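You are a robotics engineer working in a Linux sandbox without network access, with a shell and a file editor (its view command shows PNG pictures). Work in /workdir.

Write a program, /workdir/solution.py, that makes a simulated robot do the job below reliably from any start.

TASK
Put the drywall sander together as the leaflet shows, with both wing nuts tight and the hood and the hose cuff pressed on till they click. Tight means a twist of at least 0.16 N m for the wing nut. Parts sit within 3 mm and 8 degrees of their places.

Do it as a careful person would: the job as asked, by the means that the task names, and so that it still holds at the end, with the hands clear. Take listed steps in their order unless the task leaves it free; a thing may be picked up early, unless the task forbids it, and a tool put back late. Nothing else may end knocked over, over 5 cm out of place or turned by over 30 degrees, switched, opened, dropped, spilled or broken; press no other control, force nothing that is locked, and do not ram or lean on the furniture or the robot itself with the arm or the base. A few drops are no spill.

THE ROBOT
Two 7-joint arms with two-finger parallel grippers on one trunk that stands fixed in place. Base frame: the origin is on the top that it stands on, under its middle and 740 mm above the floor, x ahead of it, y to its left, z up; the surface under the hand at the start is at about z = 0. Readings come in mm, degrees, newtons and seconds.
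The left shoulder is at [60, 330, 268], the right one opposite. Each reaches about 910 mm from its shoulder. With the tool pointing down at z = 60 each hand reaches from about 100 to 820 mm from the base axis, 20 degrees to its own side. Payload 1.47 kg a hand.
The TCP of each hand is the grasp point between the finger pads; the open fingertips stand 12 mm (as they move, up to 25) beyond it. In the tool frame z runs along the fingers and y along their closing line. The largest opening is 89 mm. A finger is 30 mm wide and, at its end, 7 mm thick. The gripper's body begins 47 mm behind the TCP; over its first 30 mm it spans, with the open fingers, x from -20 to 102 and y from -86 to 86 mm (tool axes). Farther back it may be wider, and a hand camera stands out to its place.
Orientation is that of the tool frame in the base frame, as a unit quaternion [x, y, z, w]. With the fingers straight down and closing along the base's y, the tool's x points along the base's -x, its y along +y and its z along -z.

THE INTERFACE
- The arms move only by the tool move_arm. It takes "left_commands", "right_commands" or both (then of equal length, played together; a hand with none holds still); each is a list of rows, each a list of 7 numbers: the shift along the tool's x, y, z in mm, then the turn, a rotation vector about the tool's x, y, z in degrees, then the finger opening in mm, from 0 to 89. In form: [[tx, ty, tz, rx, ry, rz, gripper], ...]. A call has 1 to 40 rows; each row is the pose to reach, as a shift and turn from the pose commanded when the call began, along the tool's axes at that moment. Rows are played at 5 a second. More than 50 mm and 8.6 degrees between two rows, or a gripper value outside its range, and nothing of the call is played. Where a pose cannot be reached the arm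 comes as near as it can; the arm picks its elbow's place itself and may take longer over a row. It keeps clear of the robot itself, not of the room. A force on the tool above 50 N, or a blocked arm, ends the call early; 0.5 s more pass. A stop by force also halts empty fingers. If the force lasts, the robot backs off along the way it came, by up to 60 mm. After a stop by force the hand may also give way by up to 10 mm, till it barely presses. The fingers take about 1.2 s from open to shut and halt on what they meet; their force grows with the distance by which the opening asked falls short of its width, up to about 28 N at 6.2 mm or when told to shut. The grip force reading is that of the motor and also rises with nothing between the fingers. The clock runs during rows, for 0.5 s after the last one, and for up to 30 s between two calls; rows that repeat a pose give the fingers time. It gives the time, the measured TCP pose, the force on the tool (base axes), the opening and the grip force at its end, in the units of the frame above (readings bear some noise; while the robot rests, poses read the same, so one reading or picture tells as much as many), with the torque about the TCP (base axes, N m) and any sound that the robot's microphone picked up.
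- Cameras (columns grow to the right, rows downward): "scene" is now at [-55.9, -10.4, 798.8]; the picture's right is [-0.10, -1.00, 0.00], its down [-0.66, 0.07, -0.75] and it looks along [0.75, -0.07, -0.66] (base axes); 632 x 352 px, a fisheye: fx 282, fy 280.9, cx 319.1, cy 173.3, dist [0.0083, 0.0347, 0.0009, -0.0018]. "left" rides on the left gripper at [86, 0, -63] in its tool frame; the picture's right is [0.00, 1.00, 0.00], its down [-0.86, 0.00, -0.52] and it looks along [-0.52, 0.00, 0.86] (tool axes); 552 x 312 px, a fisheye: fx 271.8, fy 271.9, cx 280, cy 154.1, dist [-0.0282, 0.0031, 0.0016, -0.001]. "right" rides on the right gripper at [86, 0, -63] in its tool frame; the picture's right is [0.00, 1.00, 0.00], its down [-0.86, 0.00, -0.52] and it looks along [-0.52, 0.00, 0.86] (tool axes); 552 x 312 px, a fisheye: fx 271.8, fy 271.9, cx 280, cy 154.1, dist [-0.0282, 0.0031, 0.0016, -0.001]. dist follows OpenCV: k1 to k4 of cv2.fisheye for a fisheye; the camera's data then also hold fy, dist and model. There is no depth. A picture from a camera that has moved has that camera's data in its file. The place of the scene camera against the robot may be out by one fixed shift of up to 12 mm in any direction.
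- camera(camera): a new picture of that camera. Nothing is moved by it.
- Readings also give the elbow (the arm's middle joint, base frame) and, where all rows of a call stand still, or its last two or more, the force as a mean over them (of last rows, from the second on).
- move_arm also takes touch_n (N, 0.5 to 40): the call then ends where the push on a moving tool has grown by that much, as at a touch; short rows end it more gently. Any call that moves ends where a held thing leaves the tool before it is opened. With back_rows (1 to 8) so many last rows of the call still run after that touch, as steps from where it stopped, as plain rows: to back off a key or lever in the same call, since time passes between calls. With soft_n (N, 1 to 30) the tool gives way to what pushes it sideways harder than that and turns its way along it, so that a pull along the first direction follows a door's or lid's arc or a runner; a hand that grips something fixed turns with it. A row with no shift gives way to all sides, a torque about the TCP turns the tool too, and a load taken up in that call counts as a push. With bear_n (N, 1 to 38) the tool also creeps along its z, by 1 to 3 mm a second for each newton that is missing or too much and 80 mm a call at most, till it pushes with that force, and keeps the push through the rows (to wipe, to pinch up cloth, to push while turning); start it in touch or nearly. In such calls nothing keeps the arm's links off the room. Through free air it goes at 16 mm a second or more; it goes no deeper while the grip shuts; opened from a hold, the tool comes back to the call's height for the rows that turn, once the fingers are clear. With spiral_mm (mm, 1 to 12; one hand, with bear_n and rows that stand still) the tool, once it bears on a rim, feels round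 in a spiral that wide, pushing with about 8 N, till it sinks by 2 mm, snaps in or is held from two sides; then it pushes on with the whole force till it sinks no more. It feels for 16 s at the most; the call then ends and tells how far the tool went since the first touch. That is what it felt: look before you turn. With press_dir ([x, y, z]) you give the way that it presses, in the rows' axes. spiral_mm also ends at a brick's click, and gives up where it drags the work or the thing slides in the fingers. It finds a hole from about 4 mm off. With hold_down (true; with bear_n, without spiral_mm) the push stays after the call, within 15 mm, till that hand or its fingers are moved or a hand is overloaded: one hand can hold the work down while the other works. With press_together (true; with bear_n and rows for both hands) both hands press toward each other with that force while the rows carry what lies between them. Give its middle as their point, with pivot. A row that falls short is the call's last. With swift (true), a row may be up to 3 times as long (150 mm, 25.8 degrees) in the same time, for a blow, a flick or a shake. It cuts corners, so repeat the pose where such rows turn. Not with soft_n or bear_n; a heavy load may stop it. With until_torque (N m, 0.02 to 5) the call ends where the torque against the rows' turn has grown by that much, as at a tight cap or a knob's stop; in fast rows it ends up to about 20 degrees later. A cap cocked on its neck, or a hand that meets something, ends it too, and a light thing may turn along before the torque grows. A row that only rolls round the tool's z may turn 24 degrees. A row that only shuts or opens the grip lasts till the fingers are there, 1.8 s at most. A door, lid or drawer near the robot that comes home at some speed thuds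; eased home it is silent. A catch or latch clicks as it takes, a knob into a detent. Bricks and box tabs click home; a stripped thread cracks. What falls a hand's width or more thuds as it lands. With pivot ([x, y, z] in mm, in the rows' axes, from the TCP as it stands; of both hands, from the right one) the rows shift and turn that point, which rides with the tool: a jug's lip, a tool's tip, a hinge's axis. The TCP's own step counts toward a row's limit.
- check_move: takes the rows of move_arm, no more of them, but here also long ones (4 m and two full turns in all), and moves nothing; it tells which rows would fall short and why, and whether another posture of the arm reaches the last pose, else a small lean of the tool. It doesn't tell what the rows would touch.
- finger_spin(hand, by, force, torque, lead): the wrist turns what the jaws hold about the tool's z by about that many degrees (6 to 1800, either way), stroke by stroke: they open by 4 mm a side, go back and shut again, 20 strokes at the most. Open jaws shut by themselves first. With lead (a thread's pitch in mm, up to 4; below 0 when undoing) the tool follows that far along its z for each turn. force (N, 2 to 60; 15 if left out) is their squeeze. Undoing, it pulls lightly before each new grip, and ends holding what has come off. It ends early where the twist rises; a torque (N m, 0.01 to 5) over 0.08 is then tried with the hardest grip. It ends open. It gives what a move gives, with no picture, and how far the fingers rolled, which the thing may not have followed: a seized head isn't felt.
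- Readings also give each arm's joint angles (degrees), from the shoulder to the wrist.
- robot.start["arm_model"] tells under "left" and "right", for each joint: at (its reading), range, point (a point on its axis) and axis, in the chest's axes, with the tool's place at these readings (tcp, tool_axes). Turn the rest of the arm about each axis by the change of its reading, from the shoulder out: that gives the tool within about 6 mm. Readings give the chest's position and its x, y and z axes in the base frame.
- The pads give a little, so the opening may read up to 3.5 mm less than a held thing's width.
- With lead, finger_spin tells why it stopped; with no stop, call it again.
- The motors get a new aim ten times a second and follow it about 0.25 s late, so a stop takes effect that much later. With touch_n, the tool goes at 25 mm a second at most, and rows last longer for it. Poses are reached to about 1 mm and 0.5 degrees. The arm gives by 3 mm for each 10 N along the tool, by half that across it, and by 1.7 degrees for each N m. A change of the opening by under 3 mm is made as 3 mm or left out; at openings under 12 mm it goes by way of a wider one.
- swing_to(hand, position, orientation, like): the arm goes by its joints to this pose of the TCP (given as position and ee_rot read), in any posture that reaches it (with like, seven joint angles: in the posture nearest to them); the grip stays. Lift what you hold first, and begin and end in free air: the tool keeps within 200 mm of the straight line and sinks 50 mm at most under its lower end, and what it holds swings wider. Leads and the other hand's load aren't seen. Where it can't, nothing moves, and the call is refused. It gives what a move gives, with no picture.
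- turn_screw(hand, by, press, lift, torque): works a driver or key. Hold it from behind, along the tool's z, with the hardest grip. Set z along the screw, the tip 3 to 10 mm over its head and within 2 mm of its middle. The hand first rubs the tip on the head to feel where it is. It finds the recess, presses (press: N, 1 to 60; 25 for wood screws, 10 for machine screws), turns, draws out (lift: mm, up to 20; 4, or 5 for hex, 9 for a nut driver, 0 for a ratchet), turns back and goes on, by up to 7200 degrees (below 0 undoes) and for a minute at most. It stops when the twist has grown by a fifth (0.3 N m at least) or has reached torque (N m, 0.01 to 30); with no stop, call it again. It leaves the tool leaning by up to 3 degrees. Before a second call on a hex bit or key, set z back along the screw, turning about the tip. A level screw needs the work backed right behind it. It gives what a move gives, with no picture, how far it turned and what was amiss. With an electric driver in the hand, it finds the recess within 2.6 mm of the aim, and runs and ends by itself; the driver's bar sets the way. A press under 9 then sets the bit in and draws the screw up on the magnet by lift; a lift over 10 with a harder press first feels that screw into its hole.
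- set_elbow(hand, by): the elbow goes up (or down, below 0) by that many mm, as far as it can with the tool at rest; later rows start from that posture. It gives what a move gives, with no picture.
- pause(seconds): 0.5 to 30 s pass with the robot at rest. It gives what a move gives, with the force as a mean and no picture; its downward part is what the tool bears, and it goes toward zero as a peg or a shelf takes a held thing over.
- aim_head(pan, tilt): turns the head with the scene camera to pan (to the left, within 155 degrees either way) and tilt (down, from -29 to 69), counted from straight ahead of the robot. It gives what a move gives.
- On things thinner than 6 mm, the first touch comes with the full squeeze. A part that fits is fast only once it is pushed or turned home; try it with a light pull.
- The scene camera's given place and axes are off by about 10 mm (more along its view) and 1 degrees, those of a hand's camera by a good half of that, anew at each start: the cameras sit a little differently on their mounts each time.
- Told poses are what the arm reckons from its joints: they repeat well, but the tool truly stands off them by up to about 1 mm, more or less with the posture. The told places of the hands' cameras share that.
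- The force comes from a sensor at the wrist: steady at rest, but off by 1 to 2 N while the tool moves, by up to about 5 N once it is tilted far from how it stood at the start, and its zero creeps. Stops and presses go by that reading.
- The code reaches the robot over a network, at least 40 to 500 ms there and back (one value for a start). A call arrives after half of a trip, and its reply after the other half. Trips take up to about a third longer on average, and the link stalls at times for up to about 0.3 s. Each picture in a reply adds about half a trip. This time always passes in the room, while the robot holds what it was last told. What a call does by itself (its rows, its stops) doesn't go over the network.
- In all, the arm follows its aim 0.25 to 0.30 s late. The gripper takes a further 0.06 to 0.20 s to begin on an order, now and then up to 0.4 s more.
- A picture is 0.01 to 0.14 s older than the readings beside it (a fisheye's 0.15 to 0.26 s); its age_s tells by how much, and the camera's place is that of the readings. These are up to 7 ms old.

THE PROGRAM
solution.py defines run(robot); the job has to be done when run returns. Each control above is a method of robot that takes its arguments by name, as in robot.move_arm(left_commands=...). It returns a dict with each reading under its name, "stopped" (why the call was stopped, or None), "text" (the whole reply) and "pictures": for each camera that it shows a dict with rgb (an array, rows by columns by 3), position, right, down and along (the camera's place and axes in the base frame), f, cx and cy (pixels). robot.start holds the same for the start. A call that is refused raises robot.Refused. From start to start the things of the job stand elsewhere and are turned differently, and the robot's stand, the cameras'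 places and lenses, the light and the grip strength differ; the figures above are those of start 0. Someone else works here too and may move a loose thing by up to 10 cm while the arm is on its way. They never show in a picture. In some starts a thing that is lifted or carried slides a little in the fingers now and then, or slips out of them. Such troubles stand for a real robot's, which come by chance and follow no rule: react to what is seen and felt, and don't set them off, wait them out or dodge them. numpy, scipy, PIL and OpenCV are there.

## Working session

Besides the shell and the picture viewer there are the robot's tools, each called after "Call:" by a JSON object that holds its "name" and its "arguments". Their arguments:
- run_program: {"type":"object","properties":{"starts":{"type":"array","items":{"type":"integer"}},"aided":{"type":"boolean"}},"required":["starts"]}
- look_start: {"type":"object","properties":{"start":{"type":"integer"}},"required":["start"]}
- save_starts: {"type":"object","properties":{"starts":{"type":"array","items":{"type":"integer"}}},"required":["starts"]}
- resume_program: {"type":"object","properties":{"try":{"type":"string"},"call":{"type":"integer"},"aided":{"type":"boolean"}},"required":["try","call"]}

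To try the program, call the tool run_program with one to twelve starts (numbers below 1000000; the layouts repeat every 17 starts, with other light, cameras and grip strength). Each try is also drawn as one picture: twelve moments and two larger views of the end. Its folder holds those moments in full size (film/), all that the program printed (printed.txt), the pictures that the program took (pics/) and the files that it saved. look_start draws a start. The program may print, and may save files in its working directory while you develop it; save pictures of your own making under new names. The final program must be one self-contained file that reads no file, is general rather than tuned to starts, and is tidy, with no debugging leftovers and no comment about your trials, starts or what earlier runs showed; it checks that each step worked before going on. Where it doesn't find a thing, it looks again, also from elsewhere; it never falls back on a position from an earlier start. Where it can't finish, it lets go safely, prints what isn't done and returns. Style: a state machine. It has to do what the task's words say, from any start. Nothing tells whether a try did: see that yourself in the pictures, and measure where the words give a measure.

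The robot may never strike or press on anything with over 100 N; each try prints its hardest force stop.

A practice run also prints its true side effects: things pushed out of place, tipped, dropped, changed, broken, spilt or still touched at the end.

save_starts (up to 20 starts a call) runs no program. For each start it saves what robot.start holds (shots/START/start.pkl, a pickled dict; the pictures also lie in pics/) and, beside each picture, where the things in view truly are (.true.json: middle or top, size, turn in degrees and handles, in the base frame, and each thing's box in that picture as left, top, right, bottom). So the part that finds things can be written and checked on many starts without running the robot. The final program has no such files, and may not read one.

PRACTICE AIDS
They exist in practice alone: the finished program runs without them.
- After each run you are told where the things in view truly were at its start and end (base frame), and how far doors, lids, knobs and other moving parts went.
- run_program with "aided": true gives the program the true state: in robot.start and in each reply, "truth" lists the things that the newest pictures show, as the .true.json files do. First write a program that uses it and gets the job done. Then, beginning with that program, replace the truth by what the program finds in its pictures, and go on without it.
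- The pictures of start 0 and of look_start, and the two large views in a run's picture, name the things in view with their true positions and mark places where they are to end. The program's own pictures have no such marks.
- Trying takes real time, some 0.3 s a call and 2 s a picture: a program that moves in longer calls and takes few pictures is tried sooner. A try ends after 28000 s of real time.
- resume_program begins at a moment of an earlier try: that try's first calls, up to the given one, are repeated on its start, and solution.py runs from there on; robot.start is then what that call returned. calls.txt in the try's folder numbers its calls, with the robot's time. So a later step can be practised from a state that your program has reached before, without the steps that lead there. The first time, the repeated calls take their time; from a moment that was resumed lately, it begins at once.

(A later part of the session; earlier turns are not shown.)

```bash
cd /workdir; cat src/30_arms.py
```

```text
# ---------------------------------------------------------------- the arms

PAD_HALF_WIDTH = 15.0
WIDE_OPEN = 89.0
HOVER = 45.0
TRAVEL_HEIGHT = 160.0
JOINT_RESERVE = (0, 0, 0, 0, 0, 0, 12)
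PARKED = np.array([-65.0, -10, 0, 115, 0, 75, 0])
CAMERA_ON_TOOL = pose(np.array([[0, 1, 0], [-0.857, 0, -0.515], [-0.515, 0, 0.857]]).T, (86, 0, -63))


def tip_length(opening):
    """How far the fingertips stand beyond the TCP; their links swing on an arc."""
    return np.sqrt(55.0 ** 2 - (35.5 - (WIDE_OPEN - opening) / 2) ** 2) - 30.0


def finger_solids(opening):
    tip, inner = tip_length(opening), opening / 2
    solids = []
    for side in (-1, 1):
        solids.append(box(both(PAD_HALF_WIDTH), side * np.array([inner, inner + 7]), (tip - 38, tip)))
        solids.append(box(both(10), side * np.array([inner + 7, inner + 14]), (tip - 55, tip - 11)))
        solids.append(box(both(13), side * np.array([inner + 2, inner + 24]), (tip - 70, tip - 38)))
    return solids


def finger_balls(opening):
    """The fingers as balls (x, y, z, radius) in the tool frame."""
    tip, inner = tip_length(opening), opening / 2
    balls = []
    for side in (-1, 1):
        pad = itertools.product(np.linspace(-14, 14, 8), (1, 6), (1, 5, 10, 18, 27, 36))
        balls += [(x, side * (inner + y), tip - z, 1) for x, y, z in pad]
        back = itertools.product((-6, 0, 6), (15, 24, 33, 42))
        balls += [(x, side * (inner + 10), tip - z, 4.5) for x, z in back]
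        balls += [(0, side * (inner + y), tip - z, 14) for y, z in ((10, 48), (22, 58))]
        balls += [(0, side * (56 + inner / 3), -z, 14) for z in (48, 66)]
    return np.array(balls, float)


def finger_ends(opening):
    """The corners of the fingertips, as balls of no size."""
    across = [side * (opening / 2 + out) for side in both(1) for out in (0, 7)]
    return np.array(list(itertools.product(both(PAD_HALF_WIDTH), across, [tip_length(opening)], [0])))


HAND_BALLS = np.array(
    [(0, y, -z, r) for y in (-32, 0, 32) for z, r in ((68, 24), (92, 28))]
    + [(0, y, -z, 35) for y in both(15) for z in (115, 140)]
    + [(0, 0, -z, 41) for z in (170, 200, 230, 255)]
    + [(86, y, -z, 19) for y in both(8) for z in (66, 80)]
    + [(62, 0, -92, 12), (42, 0, -104, 12)]
    + [(-38, y, -z, 22) for y in both(12) for z in (96, 112)], float)


POSTURE_SEEDS = ([(swivel, 0, 60) for swivel in (0, 40, -40, 80, -80)] + [(0, twist, 60) for twist in both(80)]
                 + [(0, twist, -40) for twist in both(60)])


class Chain:
    """Kinematics of one arm, for many postures at once."""

    def __init__(self, model, chest):
        self.rest = np.array(model["at"], float)
        self.low, self.high = np.array(model["range"], float).T + np.outer((1, -1), JOINT_RESERVE)
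        self.points = apply(chest, model["point"])
        axes = np.array(model["axis"]) @ chest[:3, :3].T
        self.axes = axes / np.linalg.norm(axes, axis=1, keepdims=True)
        self.cross = np.array([np.cross(np.eye(3), axis) for axis in self.axes])
        turn = Rotation.from_matrix(np.array(model["tool_axes"]).T).as_matrix()
        self.tool = chest @ pose(turn, model["tcp"])
        self.shoulder = self.points[0]

    def forward(self, joints):
        """Tool poses, and a point on each joint's axis with its direction."""
        angles = np.radians(joints - self.rest)[..., None, None]
        turns = np.eye(3) + np.sin(angles) * self.cross + (1 - np.cos(angles)) * (self.cross @ self.cross)
        steps = np.tile(np.eye(4), (len(joints), 7, 1, 1))
        steps[..., :3, :3] = turns
        steps[..., :3, 3] = self.points - (turns @ self.points[..., None])[..., 0]
        for i in range(1, 7):
            steps[:, i] = steps[:, i - 1] @ steps[:, i]
        points = (steps[..., :3, :3] @ self.points[..., None])[..., 0] + steps[..., :3, 3]
        axes = (steps[..., :3, :3] @ self.axes[..., None])[..., 0]
        return steps[:, 6] @ self.tool, points, axes

    def jacobian(self, tool, points, axes):
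        lever = (tool[:, None, :3, 3] - points) / 1000
        return np.concatenate([np.cross(axes, lever), axes], -1).transpose(0, 2, 1)

    def step(self, joints, goals, damping=1e-6):
        """The least change of the joints towards the goals, as the arm itself makes it."""
        tool, points, axes = self.forward(joints)
        turn = Rotation.from_matrix(goals[..., :3, :3] @ tool[:, :3, :3].transpose(0, 2, 1))
        error = np.hstack([(goals[..., :3, 3] - tool[:, :3, 3]) / 1000, turn.as_rotvec()])
        J = self.jacobian(tool, points, axes)
        weights = np.linalg.solve(J @ J.transpose(0, 2, 1) + damping * np.eye(6), error[..., None])
        change = np.degrees(J.transpose(0, 2, 1) @ weights)[..., 0]
        change *= 25 / np.maximum(np.abs(change).max(1, keepdims=True), 25)
        return joints + change, np.linalg.norm(error, axis=1)

    def follow(self, joints, path):
        """Postures along a tool path (steps x starts x 7), NaN from where it is lost."""
        postures, lost = [], np.zeros(len(joints), bool)
        for goal in path:
            before = joints
            for _ in range(4):
                joints, error = self.step(joints, goal)
            lost |= (error > 1e-3) | (np.abs(joints - before).max(1) > 24)
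            postures.append(np.where(lost[:, None], np.nan, joints))
        return np.array(postures)

    def solve(self, goals):
        """Several postures for each tool pose (goals x tries x 7), NaN where none was found."""
        signs = np.sign(self.forward(np.array([[0, 0, 0, 180.0, 0, 0, 0]]))[2][0, :, 2])
        seeds = []
        for goal in goals:
            bearing = heading(goal[:3, 3] - 240 * goal[:3, 2] - self.shoulder)
            seeds += [[signs[0] * (bearing - swivel), -10, signs[2] * swivel, 130, twist, wrist, 0]
                      for swivel, twist, wrist in POSTURE_SEEDS]
        joints = np.array(seeds, float)
        goals = np.repeat(goals, len(joints) // len(goals), 0)
        left = self.forward(joints)[0][:, :3, :3].transpose(0, 2, 1) @ goals[:, :3, :3]
        roll = np.arctan2(left[:, 1, 0] - left[:, 0, 1], left[:, 0, 0] + left[:, 1, 1])
        joints[:, 6] = np.degrees(roll) * np.sign(self.axes[6] @ self.tool[:3, 2])
        for damping in np.geomspace(1e-2, 1e-5, 24):
            joints, error = self.step(joints, goals, damping)
            joints[:, 6] = wrap(joints[:, 6])
            joints[:, :6] = np.clip(joints[:, :6], self.low[:6] + 9, self.high[:6] - 9)
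        joints[error > 1e-3] = np.nan
        return joints.reshape(-1, len(POSTURE_SEEDS), 7)

    def balls(self, points, axes):
        """Upper arm and forearm as balls (postures x balls x 4)."""
        shoulder, top, elbow, wrist = points[:, 1], points[:, 2], points[:, 3], points[:, 4]
        bend = wrist + axes[:, 4] * np.sum((elbow - wrist) * axes[:, 4], -1, keepdims=True)
        beside = -np.sign(self.shoulder[1]) * axes
        balls = [(shoulder + t * (top - shoulder) + out * beside[:, 1], r)
                 for t, out, r in ((0, 20, 80), (0.3, 25, 72), (0.6, 0, 55), (0.85, 0, 55))]
        balls += [(elbow + out * beside[:, 3], 58) for out in both(35)]
        balls += [(bend + t * (wrist - bend) + out * beside[:, 3], r)
                  for t, out, r in ((0.15, -25, 64), (0.35, 0, 50), (0.55, 0, 48))]
        balls += [(bend + t * (wrist - bend) + out * beside[:, 5], r)
                  for t, out, r in ((0.76, -25, 54), (1, -35, 50), (1, 30, 50))]
        return np.stack([np.c_[centre, np.full(len(centre), r)] for centre, r in balls], 1)


def ball_gap(a, b):
    """Least distance between two sets of balls, for each posture."""
    apart = np.linalg.norm(a[:, :, None, :3] - b[:, None, :, :3], axis=-1)
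    return (apart - a[:, :, None, 3] - b[:, None, :, 3]).min((1, 2))


def placed_balls(poses, balls):
    centres = apply(np.asarray(poses), balls[:, :3])
    return np.concatenate([centres, np.broadcast_to(balls[:, 3:], centres.shape[:-1] + (1,))], -1)


class Arm:
    """One arm: its readings, its moves, and the planning of its ways."""

    def __init__(self, cell, name):
        self.cell, self.name = cell, name
        start = cell.reading
        chest = pose(np.array(start["chest axes"]).T, start["chest position"])
        self.chain = Chain(start["arm_model"][name], chest)
        self.commanded = self.tool
        self.opening = WIDE_OPEN if self.width > WIDE_OPEN - 2 else self.width
        self.mount = np.eye(4)
        self.calibrated = False
        self.load = None
        self.side = np.sign(self.chain.shoulder[1])

    def read(self, key):
        return np.array(self.cell.reading[f"{self.name}_{key}"], float)

    @property
    def tool(self):
        return pose(Rotation.from_quat(self.read("ee_rot")).as_matrix(), self.read("position"))

    @property
    def width(self):
        return float(self.read("grip_width"))

    @property
    def joints(self):
        return self.read("joint angles")

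    @property
    def other(self):
        return next(arm for arm in self.cell.arms if arm is not self)

    def rows(self, path):
        """Tool poses as rows, their turn vectors running on past a half turn."""
        back, rows, turn = inverse(self.commanded), [], np.zeros(3)
        for step in (back @ goal for goal in path):
            short = turn_vector(step)
            long = short - 360 * short / max(np.linalg.norm(short), 1e-9)
            turn = min(short, long, key=lambda way: np.linalg.norm(way - turn))
            rows.append([*map(float, step[:3, 3]), *map(float, turn), float(self.opening)])
        return rows

    def play(self, path, pressing=False, **options):
        """Plays tool poses as rows, in as few calls as will do; tells why it stopped, if it did.

        The arm's small standing error is taken up as it goes, unless it is meant to give under a push.
        """
        path = list(path)
        while path:
            rows = list(itertools.takewhile(lambda row: np.linalg.norm(row[3:6]) < 200, self.rows(path[:40])))
            reply = self.cell.call("move_arm", **{f"{self.name}_commands": rows}, **options)
            goal, path = path[len(rows) - 1], path[len(rows):]
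            distance, angle = gap(goal, self.tool)
            if pressing and not reply["stopped"]:
                self.commanded = goal
            elif reply["stopped"] or distance > 2.5 or angle > 1.5:
                self.commanded = self.tool
            else:
                drift = inverse(goal) @ self.tool
                self.commanded = goal @ shift(*0.3 * drift[:3, 3]) @ spin(*0.3 * turn_vector(drift))
            if reply["stopped"]:
                return reply["stopped"]
        return None

    def move(self, goal, step=40.0, rest=0, **options):
        return self.play(tool_line(self.commanded, goal, step=step) + [goal] * rest, **options)

    def feel(self, goal, force, slow=12.0):
        """Moves straight to a pose, the last stretch slowly, till it touches; tells whether it did."""
        start = self.commanded
        way = goal[:3, 3] - start[:3, 3]
        length = np.linalg.norm(way)
        slow = min(slow, length)
        marks = np.r_[np.linspace(length, slow, int(np.ceil((length - slow) / 8)) + 1)[1:],
                      np.linspace(slow, 0, min(int(slow / (1.2 if force < 20 else 0.6)), 28) + 2)[1:], 0]
        return bool(self.play([shift(*-way * mark / max(length, 1e-6)) @ goal for mark in marks], touch_n=force))

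    def grip(self, opening):
        opening = float(np.clip(opening, 0, WIDE_OPEN))
        if opening != self.opening:
            self.opening = opening
            self.play([self.commanded])
        return self.width

    def picture(self):
        return Picture(self.cell.call("camera", camera=self.name)["pictures"][self.name], self)

    def body(self, joints):
        """The whole arm as balls."""
        tool, points, axes = self.chain.forward(joints[None])
        fingers = np.array([(0, y, -10, 36) for y in both(28)], float)
        hand = placed_balls(tool, np.vstack([HAND_BALLS, fingers]))
        return np.concatenate([self.chain.balls(points, axes), hand], 1)

    def ease(self, postures, shared=True, agile=True):
        """How much room each posture has, to limits, to the robot and to the room; above 0 will do.

        shared: the other arm counts where it stands, not where it parks.
        """
        shape = postures.shape[:-1]
        postures = postures.reshape(-1, 7)
        ease = np.full(len(postures), -1e3)
        found = ~np.isnan(postures[:, 0])
        if found.any():
            joints = postures[found]
            tool, points, axes = self.chain.forward(joints)
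            links, hand = self.chain.balls(points, axes), placed_balls(tool, HAND_BALLS)
            outer = np.concatenate([links[:, -3:], hand], 1)
            margins = [np.minimum(joints - self.chain.low, self.chain.high - joints).min(1) - 4,
                       ball_gap(outer, links[:, :4]) - 5,
                       self.cell.room.clearance(links[:, 2:]) - 12]
            if agile:
                agility = np.linalg.svd(self.chain.jacobian(tool, points, axes), compute_uv=False)[:, -1]
                margins.append((agility - 0.035) * 500)
            neighbour = self.other.body(self.other.joints if shared else PARKED)
            margins.append(ball_gap(np.concatenate([links, hand], 1), neighbour) - 15)
            ease[found] = np.min(margins, 0)
        return ease.reshape(shape)

    def comfort(self, postures, shared=True):
        """Above 0 for a posture that will do: 1 where it is roomy and plain, less where cramped or twisted."""
        ease = self.ease(postures, shared)
        twist = np.nan_to_num(np.abs(postures[..., [2, 4]]).sum(-1))
        return np.clip(ease / 25, 0, 1) / (1 + (twist / 150) ** 2)

    def reaches(self, goals, shared=False):
        """The comfort of the best posture for each tool pose."""
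        return self.comfort(self.chain.solve(np.array(goals)), shared).max(1) if len(goals) else np.zeros(0)

    def room_for_hand(self, tools, opening=None):
        """Clearance of the hand and what it holds at each of these poses."""
        balls = [HAND_BALLS, finger_balls(self.opening if opening is None else opening)[::3]]
        if self.load:
            balls.append(placed_balls(self.load.in_hand, self.load.part.shape.balls))
        return self.cell.room.clearance(placed_balls(tools, np.vstack(balls)))

    def upright(self, T, scatter=0.0):
        """A fingers-down pose near T, at a handy distance from the shoulder."""
        x, y, yaw = scatter * self.cell.dice.normal(size=3)
        out = np.array([max(T[0, 3] + x, 280), T[1, 3] + y]) - self.chain.shoulder[:2]
        at = self.chain.shoulder[:2] + out * np.clip(np.linalg.norm(out), 300, 600) / np.linalg.norm(out)
        return tool_pose((*at, max(T[2, 3], TRAVEL_HEIGHT)), tool_angles(T)[1] + yaw)

    def routes(self, goal):
        """Tool paths to the goal: plain ones first, then detours by way of upright poses."""
        start = self.commanded
        ways = [(height, None) for height in (0, TRAVEL_HEIGHT)] + [(TRAVEL_HEIGHT, 0), (260, None), (260, 0)]
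        for height, scatter in ways + [(TRAVEL_HEIGHT, 40), (260, 40)] * 2:
            out, back = [start, raised(start, height)], [raised(goal, height), goal]
            if scatter is not None:
                out.append(self.upright(out[-1], scatter))
                back.insert(0, self.upright(back[0], scatter))
            yaw = wrap(tool_angles(back[0])[1] - tool_angles(out[-1])[1])
            for winding in (0, -360 * np.sign(yaw)):
                yield polyline(start, out[1:]) + tool_line(out[-1], back[0], winding) + polyline(back[0], back[1:])

    def postures(self, goal, then=(), shared=True):
        """Plainly reached postures at a pose from which the poses `then` can follow, the best first."""
        postures = self.chain.solve(goal[None])[0]
        postures = postures[self.ease(postures, shared) > 0]
        if not len(postures):
            return postures, np.zeros(0)
        above = raised(goal, TRAVEL_HEIGHT)
        way_out = self.chain.follow(postures, [goal] + polyline(goal, [above, self.upright(above)]))
        way_out[..., 6] = np.clip(way_out[..., 6], -150, 150)
        plain = (self.ease(way_out, shared).min(0) > 0) & (np.abs(way_out[-1, :, 4]) < 75) & (way_out[-1, :, 5] > 0)
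        comfort = plain * self.comfort(self.chain.follow(postures, [goal] + polyline(goal, then)), shared).min(0)
        best = [i for i in np.argsort(-comfort) if comfort[i] > 0]
        return postures[best], comfort[best]

    def can_descend(self, goal):
        return self.postures(shift(z=HOVER) @ goal, [goal], shared=False)[1].max(initial=0) > 0.08

    def travel(self, goal, then=(), rest=0):
        """Goes to a pose in free air, in a posture from which the poses `then` can follow."""
        onward = polyline(goal, then)
        ends, comfort = self.postures(goal, then)
        if not len(ends):
            raise Blocked(f"the {self.name} arm has no posture for that pose")
        for _ in range(3):
            slack = min(0.0, self.ease(self.joints[None])[0] - 3)
            for path in filter(self.is_clear, self.routes(goal)):
                if self.runs_well(path, onward, 0.5 * comfort[0], slack):
                    return self.finish(path, rest)
                index, hops = self.junction(path, ends[comfort > 0.6 * comfort[0]], slack)
                if hops and self.allows(path[:index + 1]):
                    self.finish(path[:index + 1])
                    self.swivel(hops)
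                    if self.runs_well(path[index:], onward, 0.25 * comfort[0], slack):
                        return self.finish(path[index:], rest)
                    break
            else:
                break
        raise Blocked(f"no clear way for the {self.name} arm")

    def is_clear(self, path):
        """Whether hand and load have room along a path: as much as at its ends, and more between them."""
        tools = np.array([self.commanded, *path])
        room = self.room_for_hand(tools)
        away = np.linalg.norm(tools[:, None, :3, 3] - tools[[0, -1], :3, 3], axis=-1)
        return np.all(room > np.minimum((np.minimum(room[[0, -1]], 20) - 3 + 0.2 * away).min(1), 30))

    def runs_well(self, path, onward, comfort, slack):
        along = self.chain.follow(self.joints[None], path + onward)[:, 0]
        return (self.comfort(along[len(path) - 1:]).min() > comfort and self.ease(along).min() > slack
                and self.allows(path + onward))

    def junction(self, path, ends, slack):
        """Where on a path the elbow can swing over into a posture that arrives well, and the postures between."""
        out = self.chain.follow(self.joints[None], path)
        back = self.chain.follow(ends, path[::-1])[::-1]
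        usable = ((np.minimum.accumulate(self.ease(out)) > slack) & (self.room_for_hand(np.array(path)) > 30)[:, None]
                  & (np.minimum.accumulate(self.ease(back)[::-1])[::-1] > 0))
        change = np.where(usable, np.abs(out - back).max(-1), np.inf)
        index, end = np.unravel_index(change.argmin(), change.shape)
        if not 5 < change[index, end] < 150:
            return 0, []
        between = np.linspace(out[index, 0], back[index, end], 3 * int(change[index, end] / 30 + 1) + 1)
        for _ in range(6):
            between, error = self.chain.step(between, path[index])
        smooth = error.max() < 1e-3 and np.abs(np.diff(between, axis=0)).max() < 20
        return index, list(between[3::3]) if smooth and self.ease(between, agile=False).min() > slack else []

    def swivel(self, postures):
        """Swings the arm through postures that leave the tool where it is."""
        tool = self.commanded
        for joints in postures:
            try:
                reply = self.cell.call(
                    "swing_to", hand=self.name, position=tool[:3, 3].tolist(), like=joints.tolist(),
                    orientation=Rotation.from_matrix(tool[:3, :3]).as_quat().tolist())
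            except self.cell.robot.Refused:
                return
            self.commanded = self.tool
            if reply["stopped"]:
                raise Setback(f"the {self.name} arm was stopped: {reply['stopped']}")

    def finish(self, path, rest=0):
        stopped = self.play(path + path[-1:] * rest)
        if stopped or gap(self.tool, path[-1])[0] > 6:
            raise Setback(f"the {self.name} arm did not arrive: {stopped or 'it fell short'}")

    def allows(self, path):
        """Asks the robot whether the arm can follow this path from where it stands."""
        picks = np.unique(np.linspace(0, len(path) - 1, 40).round().astype(int))
        reply = self.cell.robot.check_move(**{f"{self.name}_commands": self.rows([path[i] for i in picks])})
        return "fall short" not in reply["text"]

    def travel_to_any(self, goals, rest=0):
        """Goes to the first of these poses that can be reached."""
        goals = [T for T, room in zip(goals, self.room_for_hand(np.array(goals))) if room > 15]
        tries = 0
        for batch in range(0, len(goals), 8):
            for goal, comfort in zip(goals[batch:], self.reaches(goals[batch:batch + 8], shared=True)):
                if comfort > 0.2 and tries < 5:
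                    tries += 1
                    with contextlib.suppress(Blocked):
                        return self.travel(goal, rest=rest)
        raise Blocked(f"the {self.name} arm reaches none of the poses asked")

    def draw_back(self):
        """Takes a hand that has little room straight towards its shoulder."""
        if self.room_for_hand(self.commanded[None])[0] < 20:
            inward = (self.chain.shoulder - self.commanded[:3, 3]) * (1, 1, 0)
            self.move(shift(*100 * inward / np.linalg.norm(inward)) @ self.commanded)

    def park(self):
        """Turns the arm away to its own side."""
        postures = np.array([np.r_[PARKED[:6], np.clip(self.joints[6], -limit, limit)] for limit in (120, 60, 0)])
        goals = self.chain.forward(postures)[0]
        if gap(self.tool, goals[0])[0] > 40:
            self.travel_to_any(list(goals))


class Cell:
    """The robot, its last readings, and what is known of the room."""

    def __init__(self, robot):
        self.robot, self.reading = robot, dict(robot.start)
        self.dice = np.random.default_rng(0)
        self.arms = [Arm(self, "left"), Arm(self, "right")]
        self.room = Room([arm.chain.shoulder for arm in self.arms])
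        self.clicks = 0

    def call(self, name, **arguments):
        reply = getattr(self.robot, name)(**arguments)
        self.reading.update(reply)
        self.clicks += sum(line.startswith("heard") and ("snap" in line or "click" in line)
                           for line in reply["text"].splitlines())
        return reply
```

```bash
cd /workdir; cat src/40_grasps.py src/50_eyes.py
```

```text
# ---------------------------------------------------------------- grasps

MOST_LEAN = 56.0
MOST_DESCENTS = 400


def pinch(*contacts, closing):
    return np.array(contacts, float), np.array(closing, float)


def all_round(radius, z):
    return [pinch(*apply(spin(z=a), [(-radius, 0, z), (radius, 0, z)]), closing=spin(z=a)[:3, 0])
            for a in range(0, 180, 15)]


def wing_tips(up):
    """The level pinch across a nut's wing tips, given the way that is up in the nut's frame."""
    roll = np.clip(wrap(heading(up), 180), -25, 25) if abs(up[2]) < 0.7 else 0
    edge = -1.5 * np.sign(roll)
    return pinch((-edge, -19, 16), (edge, 19, 16), closing=spin(z=roll)[:3, 1])


class Handling:
    """How a shape may be taken.

    fitting: the pinches to fit it with, from above and so deep; turning: those to stand it up with;
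    slant: how far aslant it may be let go; freeing: lesser pinches, to get it out of a tight place.
    """

    def __init__(self, fitting, depths, turning, slant, freeing=()):
        self.fitting, self.depths, self.turning, self.slant, self.freeing = fitting, depths, turning, slant, freeing


HANDLING = {
    BAR: Handling([pinch((-13, 0, 10), (13, 0, 10), closing=(1, 0, 0))], (7.5, 6, 4.5, 3),
                  [pinch((-13, y, z), (13, y, z), closing=(1, 0, 0)) for y in (0, -25, 25) for z in (1, 9)]
                  + [pinch((x, y, 0), (x, y, 10), closing=(0, 0, 1)) for x in both(9) for y in (0, -25, 25)], 50),
    NUT: Handling([pinch((-1.5, 0, 21), (1.5, 0, 21), closing=(1, 0, 0))], (6.5,),
                  [pinch((0, 0, 0), (0, -11, 21), (0, 11, 21), closing=(0, 0, 1)),
                   pinch((-7.5, 0, 10), (7.5, 0, 10), closing=(1, 0, 0))], 24,
                  [pinch((0, 5 * side, 0), (0, 13 * side, 21), closing=(0, 0, 1)) for side in both(1)]
                  + [pinch((0, -17.5, 11), (0, 17.5, 11), closing=(0, 1, 0))]),
    GRID: Handling([pinch((0, -4, 21), (0, 4, 21), closing=(0, 1, 0))], (14, 12),
                   [pinch((x, -4, 18), (x, 4, 18), closing=(0, 1, 0)) for x in (0, -15, 15)]
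                   + [pinch((x, -23, z), (x, 23, z), closing=(0, 1, 0)) for x in (0, -40, 40) for z in (1, 5)], 40),
    HOOD: Handling([pinch((-5, -14, 70), (-5, 14, 70), closing=(0, 1, 0))], (12,),
                   [pinch((x, -14, 70), (x, 14, 70), closing=(0, 1, 0)) for x in (-10, -35)]
                   + [pinch((44, 0, z), (76, 0, z), closing=(1, 0, 0)) for z in (46, 54, 62)], 22),
    RING: Handling(all_round(21.5, 18), (13, 10, 7),
                   all_round(21.5, 13) + all_round(21.5, 5), 40),
    CUFF: Handling(all_round(18, 48), (12,), all_round(18, 46) + all_round(20, 14), 18),
}


class Grasp:
    """An arm's hold on a part: the tool's pose in the part's frame, the width, and the opening before."""

    def __init__(self, arm, tool, width, opening):
        self.arm, self.tool, self.width, self.opening = arm, tool, width, opening


class Plan:
    """A grasp, and either the seats that the part then goes to or the places where it is put down."""

    def __init__(self, grasp, seats=(), places=()):
        self.grasp, self.seats, self.places = grasp, seats, places


def turns_at_seat(shape):
    """The rolls that the hand makes with a part at its seat."""
    return [spin(z=angle) for angle in range(0, 226 if shape is NUT else 1, 45)]


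def hand_balls(tools, opening):
    return placed_balls(tools, np.vstack([finger_balls(opening), HAND_BALLS]))


def lean_angles(directions):
    """How far each direction is from straight up."""
    return np.degrees(np.arccos(np.clip(directions[..., 2], -1, 1)))


class Planner:
    """Chooses how a part is taken and where it goes."""

    def __init__(self, cell):
        self.room, self.arms = cell.room, cell.arms
        self.favourite, self.spurned, self.descents = None, [], {}

    def plan(self, part, favourite):
        """The next move with a part, made by the favourite arm unless the other does it much better."""
        self.favourite, self.descents = favourite, {}
        return self.fitting(part, part.place) or self.staging(part)

    def can_descend(self, arm, tool):
        """Whether an arm can come down to a pose; the answer serves for the poses near it too."""
        key = (arm.name, *np.round(tool[:3, 3] / 25), *np.round(tool[:3, 1:3].ravel() * 12))
        if key not in self.descents:
            self.descents[key] = len(self.descents) < MOST_DESCENTS and arm.can_descend(tool)
        return self.descents[key]

    def is_spurned(self, tool):
        return any(distance < 6 and angle < 12 for distance, angle in (gap(tool, other) for other in self.spurned))

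    def options(self, place, pinch, approaches, offsets, strain, least_margin):
        """Grasps by one pinch that an arm reaches, as (merit, margin, arm's number, tool pose) arrays."""
        contacts, closing = pinch
        span = contacts @ closing
        tip = tip_length(np.ptp(span))
        middle = contacts.mean(0) + closing * ((span.min() + span.max()) / 2 - span.mean())
        first = -UP if abs(closing[2]) < 0.5 else np.array([1.0, 0, 0])
        turns = Rotation.from_rotvec(np.outer(approaches, closing), degrees=True).as_matrix()
        frames = np.concatenate([turns @ np.array([np.cross(y, first), y, first]).T for y in (closing, -closing)])
        lean, later = lean_angles(-frames[:, :, 2] @ place[:3, :3].T), strain(-frames[:, :, 2])
        keep = np.maximum(lean, later) <= MOST_LEAN
        cost = 0.004 * (lean ** 2 + later ** 2)[keep] + 8 * abs(place[2, :3] @ closing)
        frames = frames[keep]
        steps = np.array([(across, 0, tip - depth) for across, depth in offsets])
        tools = np.tile(np.eye(4), (len(frames), len(steps), 1, 1))
        tools[..., :3, :3] = frames[:, None]
        tools[..., :3, 3] = middle - steps @ frames.transpose(0, 2, 1)
        sunk = np.maximum(0.3 - self.room.headroom(placed_balls(place @ tools, finger_ends(np.ptp(span)))), 0)
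        tools[..., :3, 3] += sunk[..., None] * place[2, :3]
        touch = (contacts - tools[..., None, :3, 3]) @ tools[..., :3, :3]
        margin = np.minimum(PAD_HALF_WIDTH - np.abs(touch[..., 0]), tip - touch[..., 2]).min(-1)
        comfort = np.array([arm.reaches(place @ tools[:, 0]) for arm in self.arms]).T
        ease = 4 * comfort + [3 * (arm is self.favourite) for arm in self.arms]
        merit = (1.2 * np.minimum(margin, 7) + 0.4 * margin - cost[:, None])[..., None] + ease[:, None]
        attitude, offset, arm = np.nonzero(((margin > least_margin) & (sunk < 2))[..., None] & (comfort > 0.1)[:, None])
        return merit[attitude, offset, arm], arm, tools[attitude, offset]

    def grasps(self, part, place, pinches, approaches, offsets, strain=lambda hands: np.zeros(len(hands)), least_margin=1.4):
        """The grasps for which there is room, the best first; strain tells the hand's lean at setting down."""
        body = Thing(part.shape, place)
        waiting = []
        for pinch_ in pinches:
            if abs(place[2, :3] @ pinch_[1]) < 0.45:
                width = float(np.ptp(pinch_[0] @ pinch_[1]))
                merit, arms, tools = self.options(place, pinch_, approaches, offsets, strain, least_margin)
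                waiting += zip(merit, arms, tools, itertools.repeat(width))
        waiting.sort(key=lambda item: -item[0])
        ready = []
        while waiting or ready:
            if waiting and (not ready or ready[-1][0] < waiting[0][0] + 6):
                batch, waiting = waiting[:200], waiting[200:]
                for width in {item[3] for item in batch}:
                    merit, arms, tools, _ = zip(*[item for item in batch if item[3] == width])
                    room, opening = self.room_to_close(part, body, place @ np.array(tools), width)
                    ready += [(merit[i] + 1.5 * min(room[i], 4), Grasp(self.arms[arms[i]], tools[i], width, opening[i]))
                              for i in np.flatnonzero(room > 0.8)]
                ready.sort(key=lambda item: item[0])
            else:
                grasp = ready.pop()[1]
                tool = place @ grasp.tool
                if (self.can_descend(grasp.arm, tool) and not self.is_spurned(tool)
                        and self.free_above(part, body, tool, grasp.opening)):
                    yield grasp

    def room_to_close(self, part, body, tools, width):
        """The room for fingers that close on a part, and the opening that gives the most."""
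        shut = hand_balls(tools, width)
        room = np.where(self.room.headroom(shut) > 0.2, self.room.elbowroom(shut, [part]), -1)
        openings = np.minimum(width + np.array([16, 11, 7]), WIDE_OPEN)
        rooms = np.full((len(openings), len(tools)), -1.0)
        for row, opening in zip(rooms, openings):
            todo = (room > 0.8) & (rooms.max(0) < 4)
            balls = hand_balls(tools[todo], opening)
            row[todo] = np.minimum(self.room.elbowroom(balls, [part]), body.distance(balls))
        return np.minimum(room, rooms.max(0)), openings[rooms.argmax(0)]

    def free_above(self, part, body, tool, opening):
        balls = hand_balls([shift(z=z) @ tool for z in (3, 7, 12, 20, 30, HOVER)], opening)
        return min(self.room.elbowroom(balls, [part]).min(), body.distance(balls).min()) > 0.8

    def fitting(self, part, place):
        """The plan by which a part goes from a place straight to one of its seats, if there is one."""
        handling = HANDLING[part.shape]
        if lean_angles(place[:3, 2]) > 25:
            return None
        offsets = list(itertools.product((0,), handling.depths))
        for grasp in itertools.islice(self.grasps(part, place, handling.fitting, [0], offsets), 12):
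            seats = self.usable_seats(part, grasp)
            if seats:
                return Plan(grasp, seats=seats)
        return None

    def usable_seats(self, part, grasp):
        """The seats at which the arm has room with this grasp, the most comfortable first."""
        seats = self.room.seats(part.shape)
        tools = np.array([self.room.plate.place @ seat @ grasp.tool @ turn
                          for seat in seats for turn in turns_at_seat(part.shape)])
        room = self.room.elbowroom(hand_balls(tools, grasp.width + 6), [part]).reshape(len(seats), -1).min(1)
        body = self.room.elbowroom(placed_balls(tools, HAND_BALLS), [part]).reshape(len(seats), -1).min(1)
        comfort = grasp.arm.reaches(tools).reshape(len(seats), -1).min(1) * (room > -1) * np.clip(body / 25, 0, 1)
        return [seats[i] for i in np.argsort(-comfort) if comfort[i] > 0.2]

    def spots(self, part, near):
        """Places on the boards, the roomiest and nearest first."""
        cells = [(x, y, BOARD_FLOOR) for x in range(-75, 76, 25) for y in range(-75, 76, 25)]
        points = np.vstack([apply(board.place, cells) for board in self.room.all(BOARD)])
        room = self.room.elbowroom(np.c_[points + 3 * UP, np.full(len(points), 35)][:, None], [part])
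        merit = room - 0.04 * np.linalg.norm(points - near, axis=1)
        chosen = []
        for point in points[np.argsort(-merit)]:
            if all(np.linalg.norm(point - other) > 45 for other in chosen):
                chosen.append(point)
        return chosen[:16]

    def put_downs(self, part, grasp, up, spots):
        """Poses for the part on a free spot, with its direction `up` upwards, the best first."""
        attitude = spin(*-lean_of(up))
        flat = part.shape.resting(attitude, (0, 0), 0) @ grasp.tool
        balls = hand_balls([flat], grasp.width)[0]
        if (balls[:, 2] - balls[:, 3]).min() < (-1 if up[2] > 0.5 else -4):
            return []
        places = np.array([part.shape.resting(spin(z=yaw) @ attitude, spot, spot[2])
                           for spot in spots for yaw in range(0, 360, 20)])
        tools = places @ grasp.tool
        around = self.room.elbowroom(placed_balls(places, part.shape.balls), [part])
        hand = self.room.elbowroom(hand_balls(tools, grasp.width + 16), [part])
        merit = np.minimum(around, 35) / 35 + np.minimum(hand, 20) / 20 - np.repeat(np.arange(len(spots)), 18) / 30
        roomy = np.flatnonzero((around > 10) & (hand > 5))
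        comfort = grasp.arm.reaches(tools[roomy])
        best = [roomy[i] for i in np.argsort(-merit[roomy] - comfort) if comfort[i] > 0.25][:14]
        return [places[i] for i in best if self.can_descend(grasp.arm, tools[i])]

    def places_for(self, arm):
        """Where an arm can put down what it holds: upright if it is held so, else as it hangs."""
        load = arm.load
        up = (arm.tool @ load.in_hand)[2, :3]
        grasp = Grasp(arm, inverse(load.in_hand), load.width, load.width + 16)
        self.descents = {}
        return self.put_downs(load.part, grasp, UP if up[2] > 0.9 else up, self.spots(load.part, arm.tool[:3, 3]))

    def staging(self, part):
        """The plan that brings a part nearer to being fitted: upright, else laid over, else moved."""
        handling, now = HANDLING[part.shape], part.place[2, :3]
        pinches = handling.turning + ([wing_tips(now)] if part.shape is NUT else [])
        flat = np.array([np.sign(now[0]), 0, 0]) if part.shape is NUT and abs(now[2]) < 0.7 else now

        def leaning(slant):
            def up_for(hand):
                lean = lean_angles(hand)
                return spin(*lean_of(hand) * np.clip(lean - 30, 0, slant) / max(lean, 1))[:3, 2]
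            return up_for

        attempts = [(pinches, leaning(handling.slant), 2.4, True)]
        if lean_angles(now) > 135:
            attempts.append((pinches, leaning(100), 2.4, False))
        attempts += [(pinches, lambda hand: flat, 2.0, False),
                     ([*pinches, *handling.freeing], lambda hand: now, 1.4, False)]
        return next(filter(None, (self.restaging(part, *attempt) for attempt in attempts)), None)

    def restaging(self, part, pinches, up_for, least_margin, to_fit):
        """A plan to put a part down anew; up_for tells its direction that goes up, from that of the hand."""
        def strain(hands):
            return np.array([angle_between(hand, up_for(hand)) for hand in hands])

        self.descents, spots, effort = {}, self.spots(part, part.middle), 0
        offsets = list(itertools.product(range(-12, 13, 2), np.arange(2, 13, 1.5)))
        for grasp in self.grasps(part, part.place, pinches, np.arange(0, 360, 7.5), offsets, strain, least_margin):
            places = self.put_downs(part, grasp, up_for(-grasp.tool[:3, 2]), spots)
            effort += 1 if places else 0.05
            if to_fit:
                places = list(itertools.islice((P for P in places if self.fitting(part, settled(part.shape, P))), 3))
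            if places:
                return Plan(grasp, places=places[:6])
            if effort > 5:
                break
        return None


def settled(shape, place):
    """Where a part that is let go a little aslant comes to stand."""
    if lean_angles(place[:3, 2]) > 52:
        return place
    foot = apply(place, shape.corners)[:, 2].min()
    return shape.resting(pose((spin(*-lean_of(place[:3, 2])) @ place)[:3, :3]), apply(place, shape.middle), foot)


# ---------------------------------------------------------------- looking round

SURVEY_VIEWS = ((68, 340), (35, 430), (35, 300), (-5, 310), (-45, 300))
CLEAR_MATCH = 0.42


def view_pose(at, yaw, elevation, distance, off_centre=0.0):
    """The tool pose whose camera sees a point from this elevation and distance, so far off its axis."""
    tool = tool_pose((0, 0, 0), yaw, 59 - elevation + off_centre)
    sight = (spin(z=yaw) @ spin(y=elevation))[:3, 0]
    return shift(*(np.asarray(at) - distance * sight - apply(tool, CAMERA_ON_TOOL[:3, 3]))) @ tool


def views(at, yaws, elevations, distances, off_centre=0.0):
    return [view_pose(at, yaw, elevation, distance, off_centre)
            for distance in distances for elevation in elevations for yaw in yaws]


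def yaws_round(arm):
    """Yaws all round, the nearest to the hand's own first."""
    return tool_angles(arm.commanded)[1] + np.array(sorted(range(-180, 180, 20), key=abs))


class Eyes:
    """Takes pictures with the hands' cameras and keeps the room up to date."""

    def __init__(self, cell):
        self.cell, self.room, self.plate = cell, cell.room, cell.room.plate

    def look(self, arm, poses):
        """A picture from the first of these poses that the arm can reach."""
        arm.other.park()
        arm.grip(WIDE_OPEN)
        arm.travel_to_any(poses, rest=1)
        return arm.picture()

    def hiding(self, but=None):
        """The known things, whose image must not be taken for another's."""
        return [thing for thing in self.room.things
                if thing.place is not None and thing is not but and thing.shape not in (BOARD, RIM, OVERHEAD)]

    def sweep(self, scatter):
        """Pictures of the whole table from above; scatter varies the points of view."""
        pictures = []
        for arm in self.cell.arms[::-1]:
            for inward, reach in SURVEY_VIEWS:
                bearing = -arm.side * inward
                at = arm.chain.shoulder + reach * spin(z=bearing)[:3, 0] + self.cell.dice.uniform(-scatter, scatter, 3)
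                yaws = bearing + np.array([180, 150, 210, 100, 260])
                with contextlib.suppress(Blocked):
                    pictures.append(self.look(arm, views(at * (1, 1, 0), yaws, (80, 70), [400])))
        if not pictures:
            raise Setback("no view of the table")
        return pictures

    def survey(self, scatter=0):
        """Finds the leaflet and the plate, calibrates the cameras on the plate, then finds the rest."""
        pictures = self.sweep(scatter)
        mosaic = Mosaic(pictures)
        if not self.room.all(LEAFLET):
            place = mosaic.find_leaflet(self.hiding())
            if place is None:
                raise Setback("the leaflet was not found")
            self.room.things.append(Thing(LEAFLET, place))
        self.find_plate(mosaic)
        for arm in self.cell.arms:
            if not arm.calibrated:
                self.calibrate(arm, [picture for picture in pictures if picture.arm is arm])
        mosaic = Mosaic(pictures)
        self.room.things = [thing for thing in self.room.things if thing.shape not in (BOARD, RIM)]
        for _ in range(2):
            place = mosaic.find_board(self.hiding() + self.room.all(BOARD))
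            if place is not None:
                self.room.things += [Thing(BOARD, place), Thing(RIM, place)]
        for part in self.room.loose():
            part.place = None
        self.find_missing(mosaic)

    def find_plate(self, mosaic):
        built = [self.plate, *self.room.fitted()]
        found = mosaic.find(PLATE, self.room, [thing for thing in self.hiding() if thing.shape not in PARTS + (PLATE,)])
        if found:
            place, before = found[0].place, self.plate.place
            flipped = before is not None and place[:3, 0] @ before[:3, 0] < 0
            self.room.move_plate(place @ spin(z=180 * flipped))
        elif len(built) == 1:
            raise Setback("the plate was not found")

    def find_missing(self, mosaic):
        for part in self.room.loose():
            if part.place is None:
                found = mosaic.find(part.shape, self.room, self.hiding())
                part.place = found[0].place if found else None

    def calibrate(self, arm, pictures):
        """Works out how the camera sits on the hand, from the plate's holes seen from all round."""
        bearing = heading(self.plate.middle - arm.chain.shoulder)
        for turn, elevation, distance in ((50, 80, 240), (120, 62, 200), (240, 70, 215), (310, 58, 200)):
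            yaws = bearing + turn + np.array([0, 15, -15, 30, -30])
            with contextlib.suppress(Blocked):
                pictures.append(self.look(arm, views(self.plate.middle, yaws, [elevation], [distance, distance + 50])))
        for _ in range(2):
            fit = fit_holes(pictures, self.plate.place, calibrate=True)
            if fit is None:
                arm.mount, arm.calibrated = np.eye(4), False
                raise Setback(f"the {arm.name} camera could not be calibrated")
            arm.mount, arm.calibrated = fit[1], True
            self.room.move_plate(fit[0])

    def close_pictures(self, arm, thing):
        """Near pictures of a thing: from straight above, and aslant from another side."""
        distances = 130 + 0.8 * thing.shape.radius + thing.shape.half[2] + np.array([15, 75, 150])
        off_centre = 14 - thing.shape.radius / 15
        pictures = [self.look(arm, views(thing.middle, yaws_round(arm), (88, 100, 75), distances, off_centre))]
        yaws = tool_angles(arm.commanded)[1] + np.array([60, -60, 90, -90, 35, -35])
        beside = [arm.commanded @ shift(y=y) for y in (70, -70, 45, -45)]
        with contextlib.suppress(Blocked):
            pictures.append(self.look(arm, views(thing.middle, yaws, (72, 62), distances[:2], off_centre) + beside))
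        return pictures

    def measure(self, arm, part):
        """Measures a loose part from near by; looks farther round if it is not where it was."""
        for _ in range(3):
            last = part.middle
            pictures = self.close_pictures(arm, part)
            looks = [(picture, picture.open_view(self.hiding(but=part))) for picture in pictures]
            sighting = locate(part.shape, last, 25, self.room.ground(last), looks, guess=part.place)
            if sighting.match > CLEAR_MATCH:
                part.place = self.room.grounded(part.shape, sighting.place)
                if np.linalg.norm(part.middle - last) < 30:
                    return self.review(arm, pictures, part)
            else:
                part.place = None
                self.seek(arm, last)
                if part.place is None:
                    break
        part.place = None
        raise Setback(f"the {part.shape.name} is not where it was seen")

    def review(self, arm, pictures, part):
        """Makes sure that a part's neighbours still lie where they were seen."""
        gone = [other for other in self.room.loose() if other is not part and other.place is not None
                and np.linalg.norm(other.middle - part.middle) < 130 and self.is_gone(other, pictures)]
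        if gone:
            for other in gone:
                other.place = None
            self.seek(arm, part.middle)

    def is_gone(self, thing, pictures):
        """Whether pictures show the place of a thing without the thing in it."""
        chart = Chart(thing.middle, (1.6 * thing.shape.radius,) * 2, min(40 / thing.shape.radius, 1.5))
        covered = seen = whole = 0
        for picture in pictures:
            pixels, inside = chart.pixels(picture), chart.shadow(thing.shape.solids, thing.place, picture.eye)
            view = inside * sample(picture.open_view(self.hiding(but=thing)), pixels)
            covered += np.sum(view * sample(picture.masks[thing.shape.mask], pixels))
            seen, whole = seen + view.sum(), max(whole, inside.sum())
        return seen > 0.4 * whole and covered < 0.6 * seen

    def confirm(self, arm, part):
        """Makes sure, from just above it, that a part still lies where it was measured."""
        picture = arm.picture()
        looks = [(picture, picture.open_view(self.hiding(but=part)))]
        sighting = refine(part.shape, part.place, looks, leeway(part.shape, part.place), reaches=(12, 7, 4, 2.5))
        moved = np.linalg.norm(apply(sighting.place, part.shape.middle) - part.middle)
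        if self.is_gone(part, [picture]) or (sighting.match > CLEAR_MATCH and moved > 4):
            raise Setback(f"the {part.shape.name} has been moved")

    def seek(self, arm, near):
        """Looks for the missing parts round a point."""
        pictures = []
        for offset in both(45):
            poses = views((near[0] + offset, near[1], 0), yaws_round(arm), (90, 75), (330, 400))
            with contextlib.suppress(Blocked):
                pictures.append(self.look(arm, poses))
        if pictures:
            self.find_missing(Mosaic(pictures))

    def measure_plate(self, arm):
        """Measures the plate from near by: by its holes, else by its outline, or by the hood once that is on."""
        for _ in range(2):
            hood = next((part for part in self.room.fitted() if part.shape is HOOD), None)
            base = hood or self.plate
            pictures = self.close_pictures(arm, base)
            covers = [part for part in self.room.fitted() if part.shape in (RING, CUFF)]
            covers += [thing for thing in self.hiding() if thing is not self.plate and thing.seat is None]
            looks = [(picture, picture.open_view(covers)) for picture in pictures]
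            sighting = refine(base.shape, base.place, looks, leeway(base.shape, base.place), reaches=(14, 7, 4, 2.5, 2.5))
            if sighting.match > 0.3:
                place = sighting.place @ inverse(hood.seat) if hood else sighting.place
                place = shift(*place[:2, 3]) @ spin(z=heading(place[:3, 0]))
                bare = all(part.shape in (BAR, NUT) for part in self.room.fitted())
                fit = fit_holes(pictures, place) if bare else None
                self.room.move_plate(fit[0] if fit else place)
                return pictures
            self.survey(scatter=30)
        raise Setback("the plate could not be measured")
```

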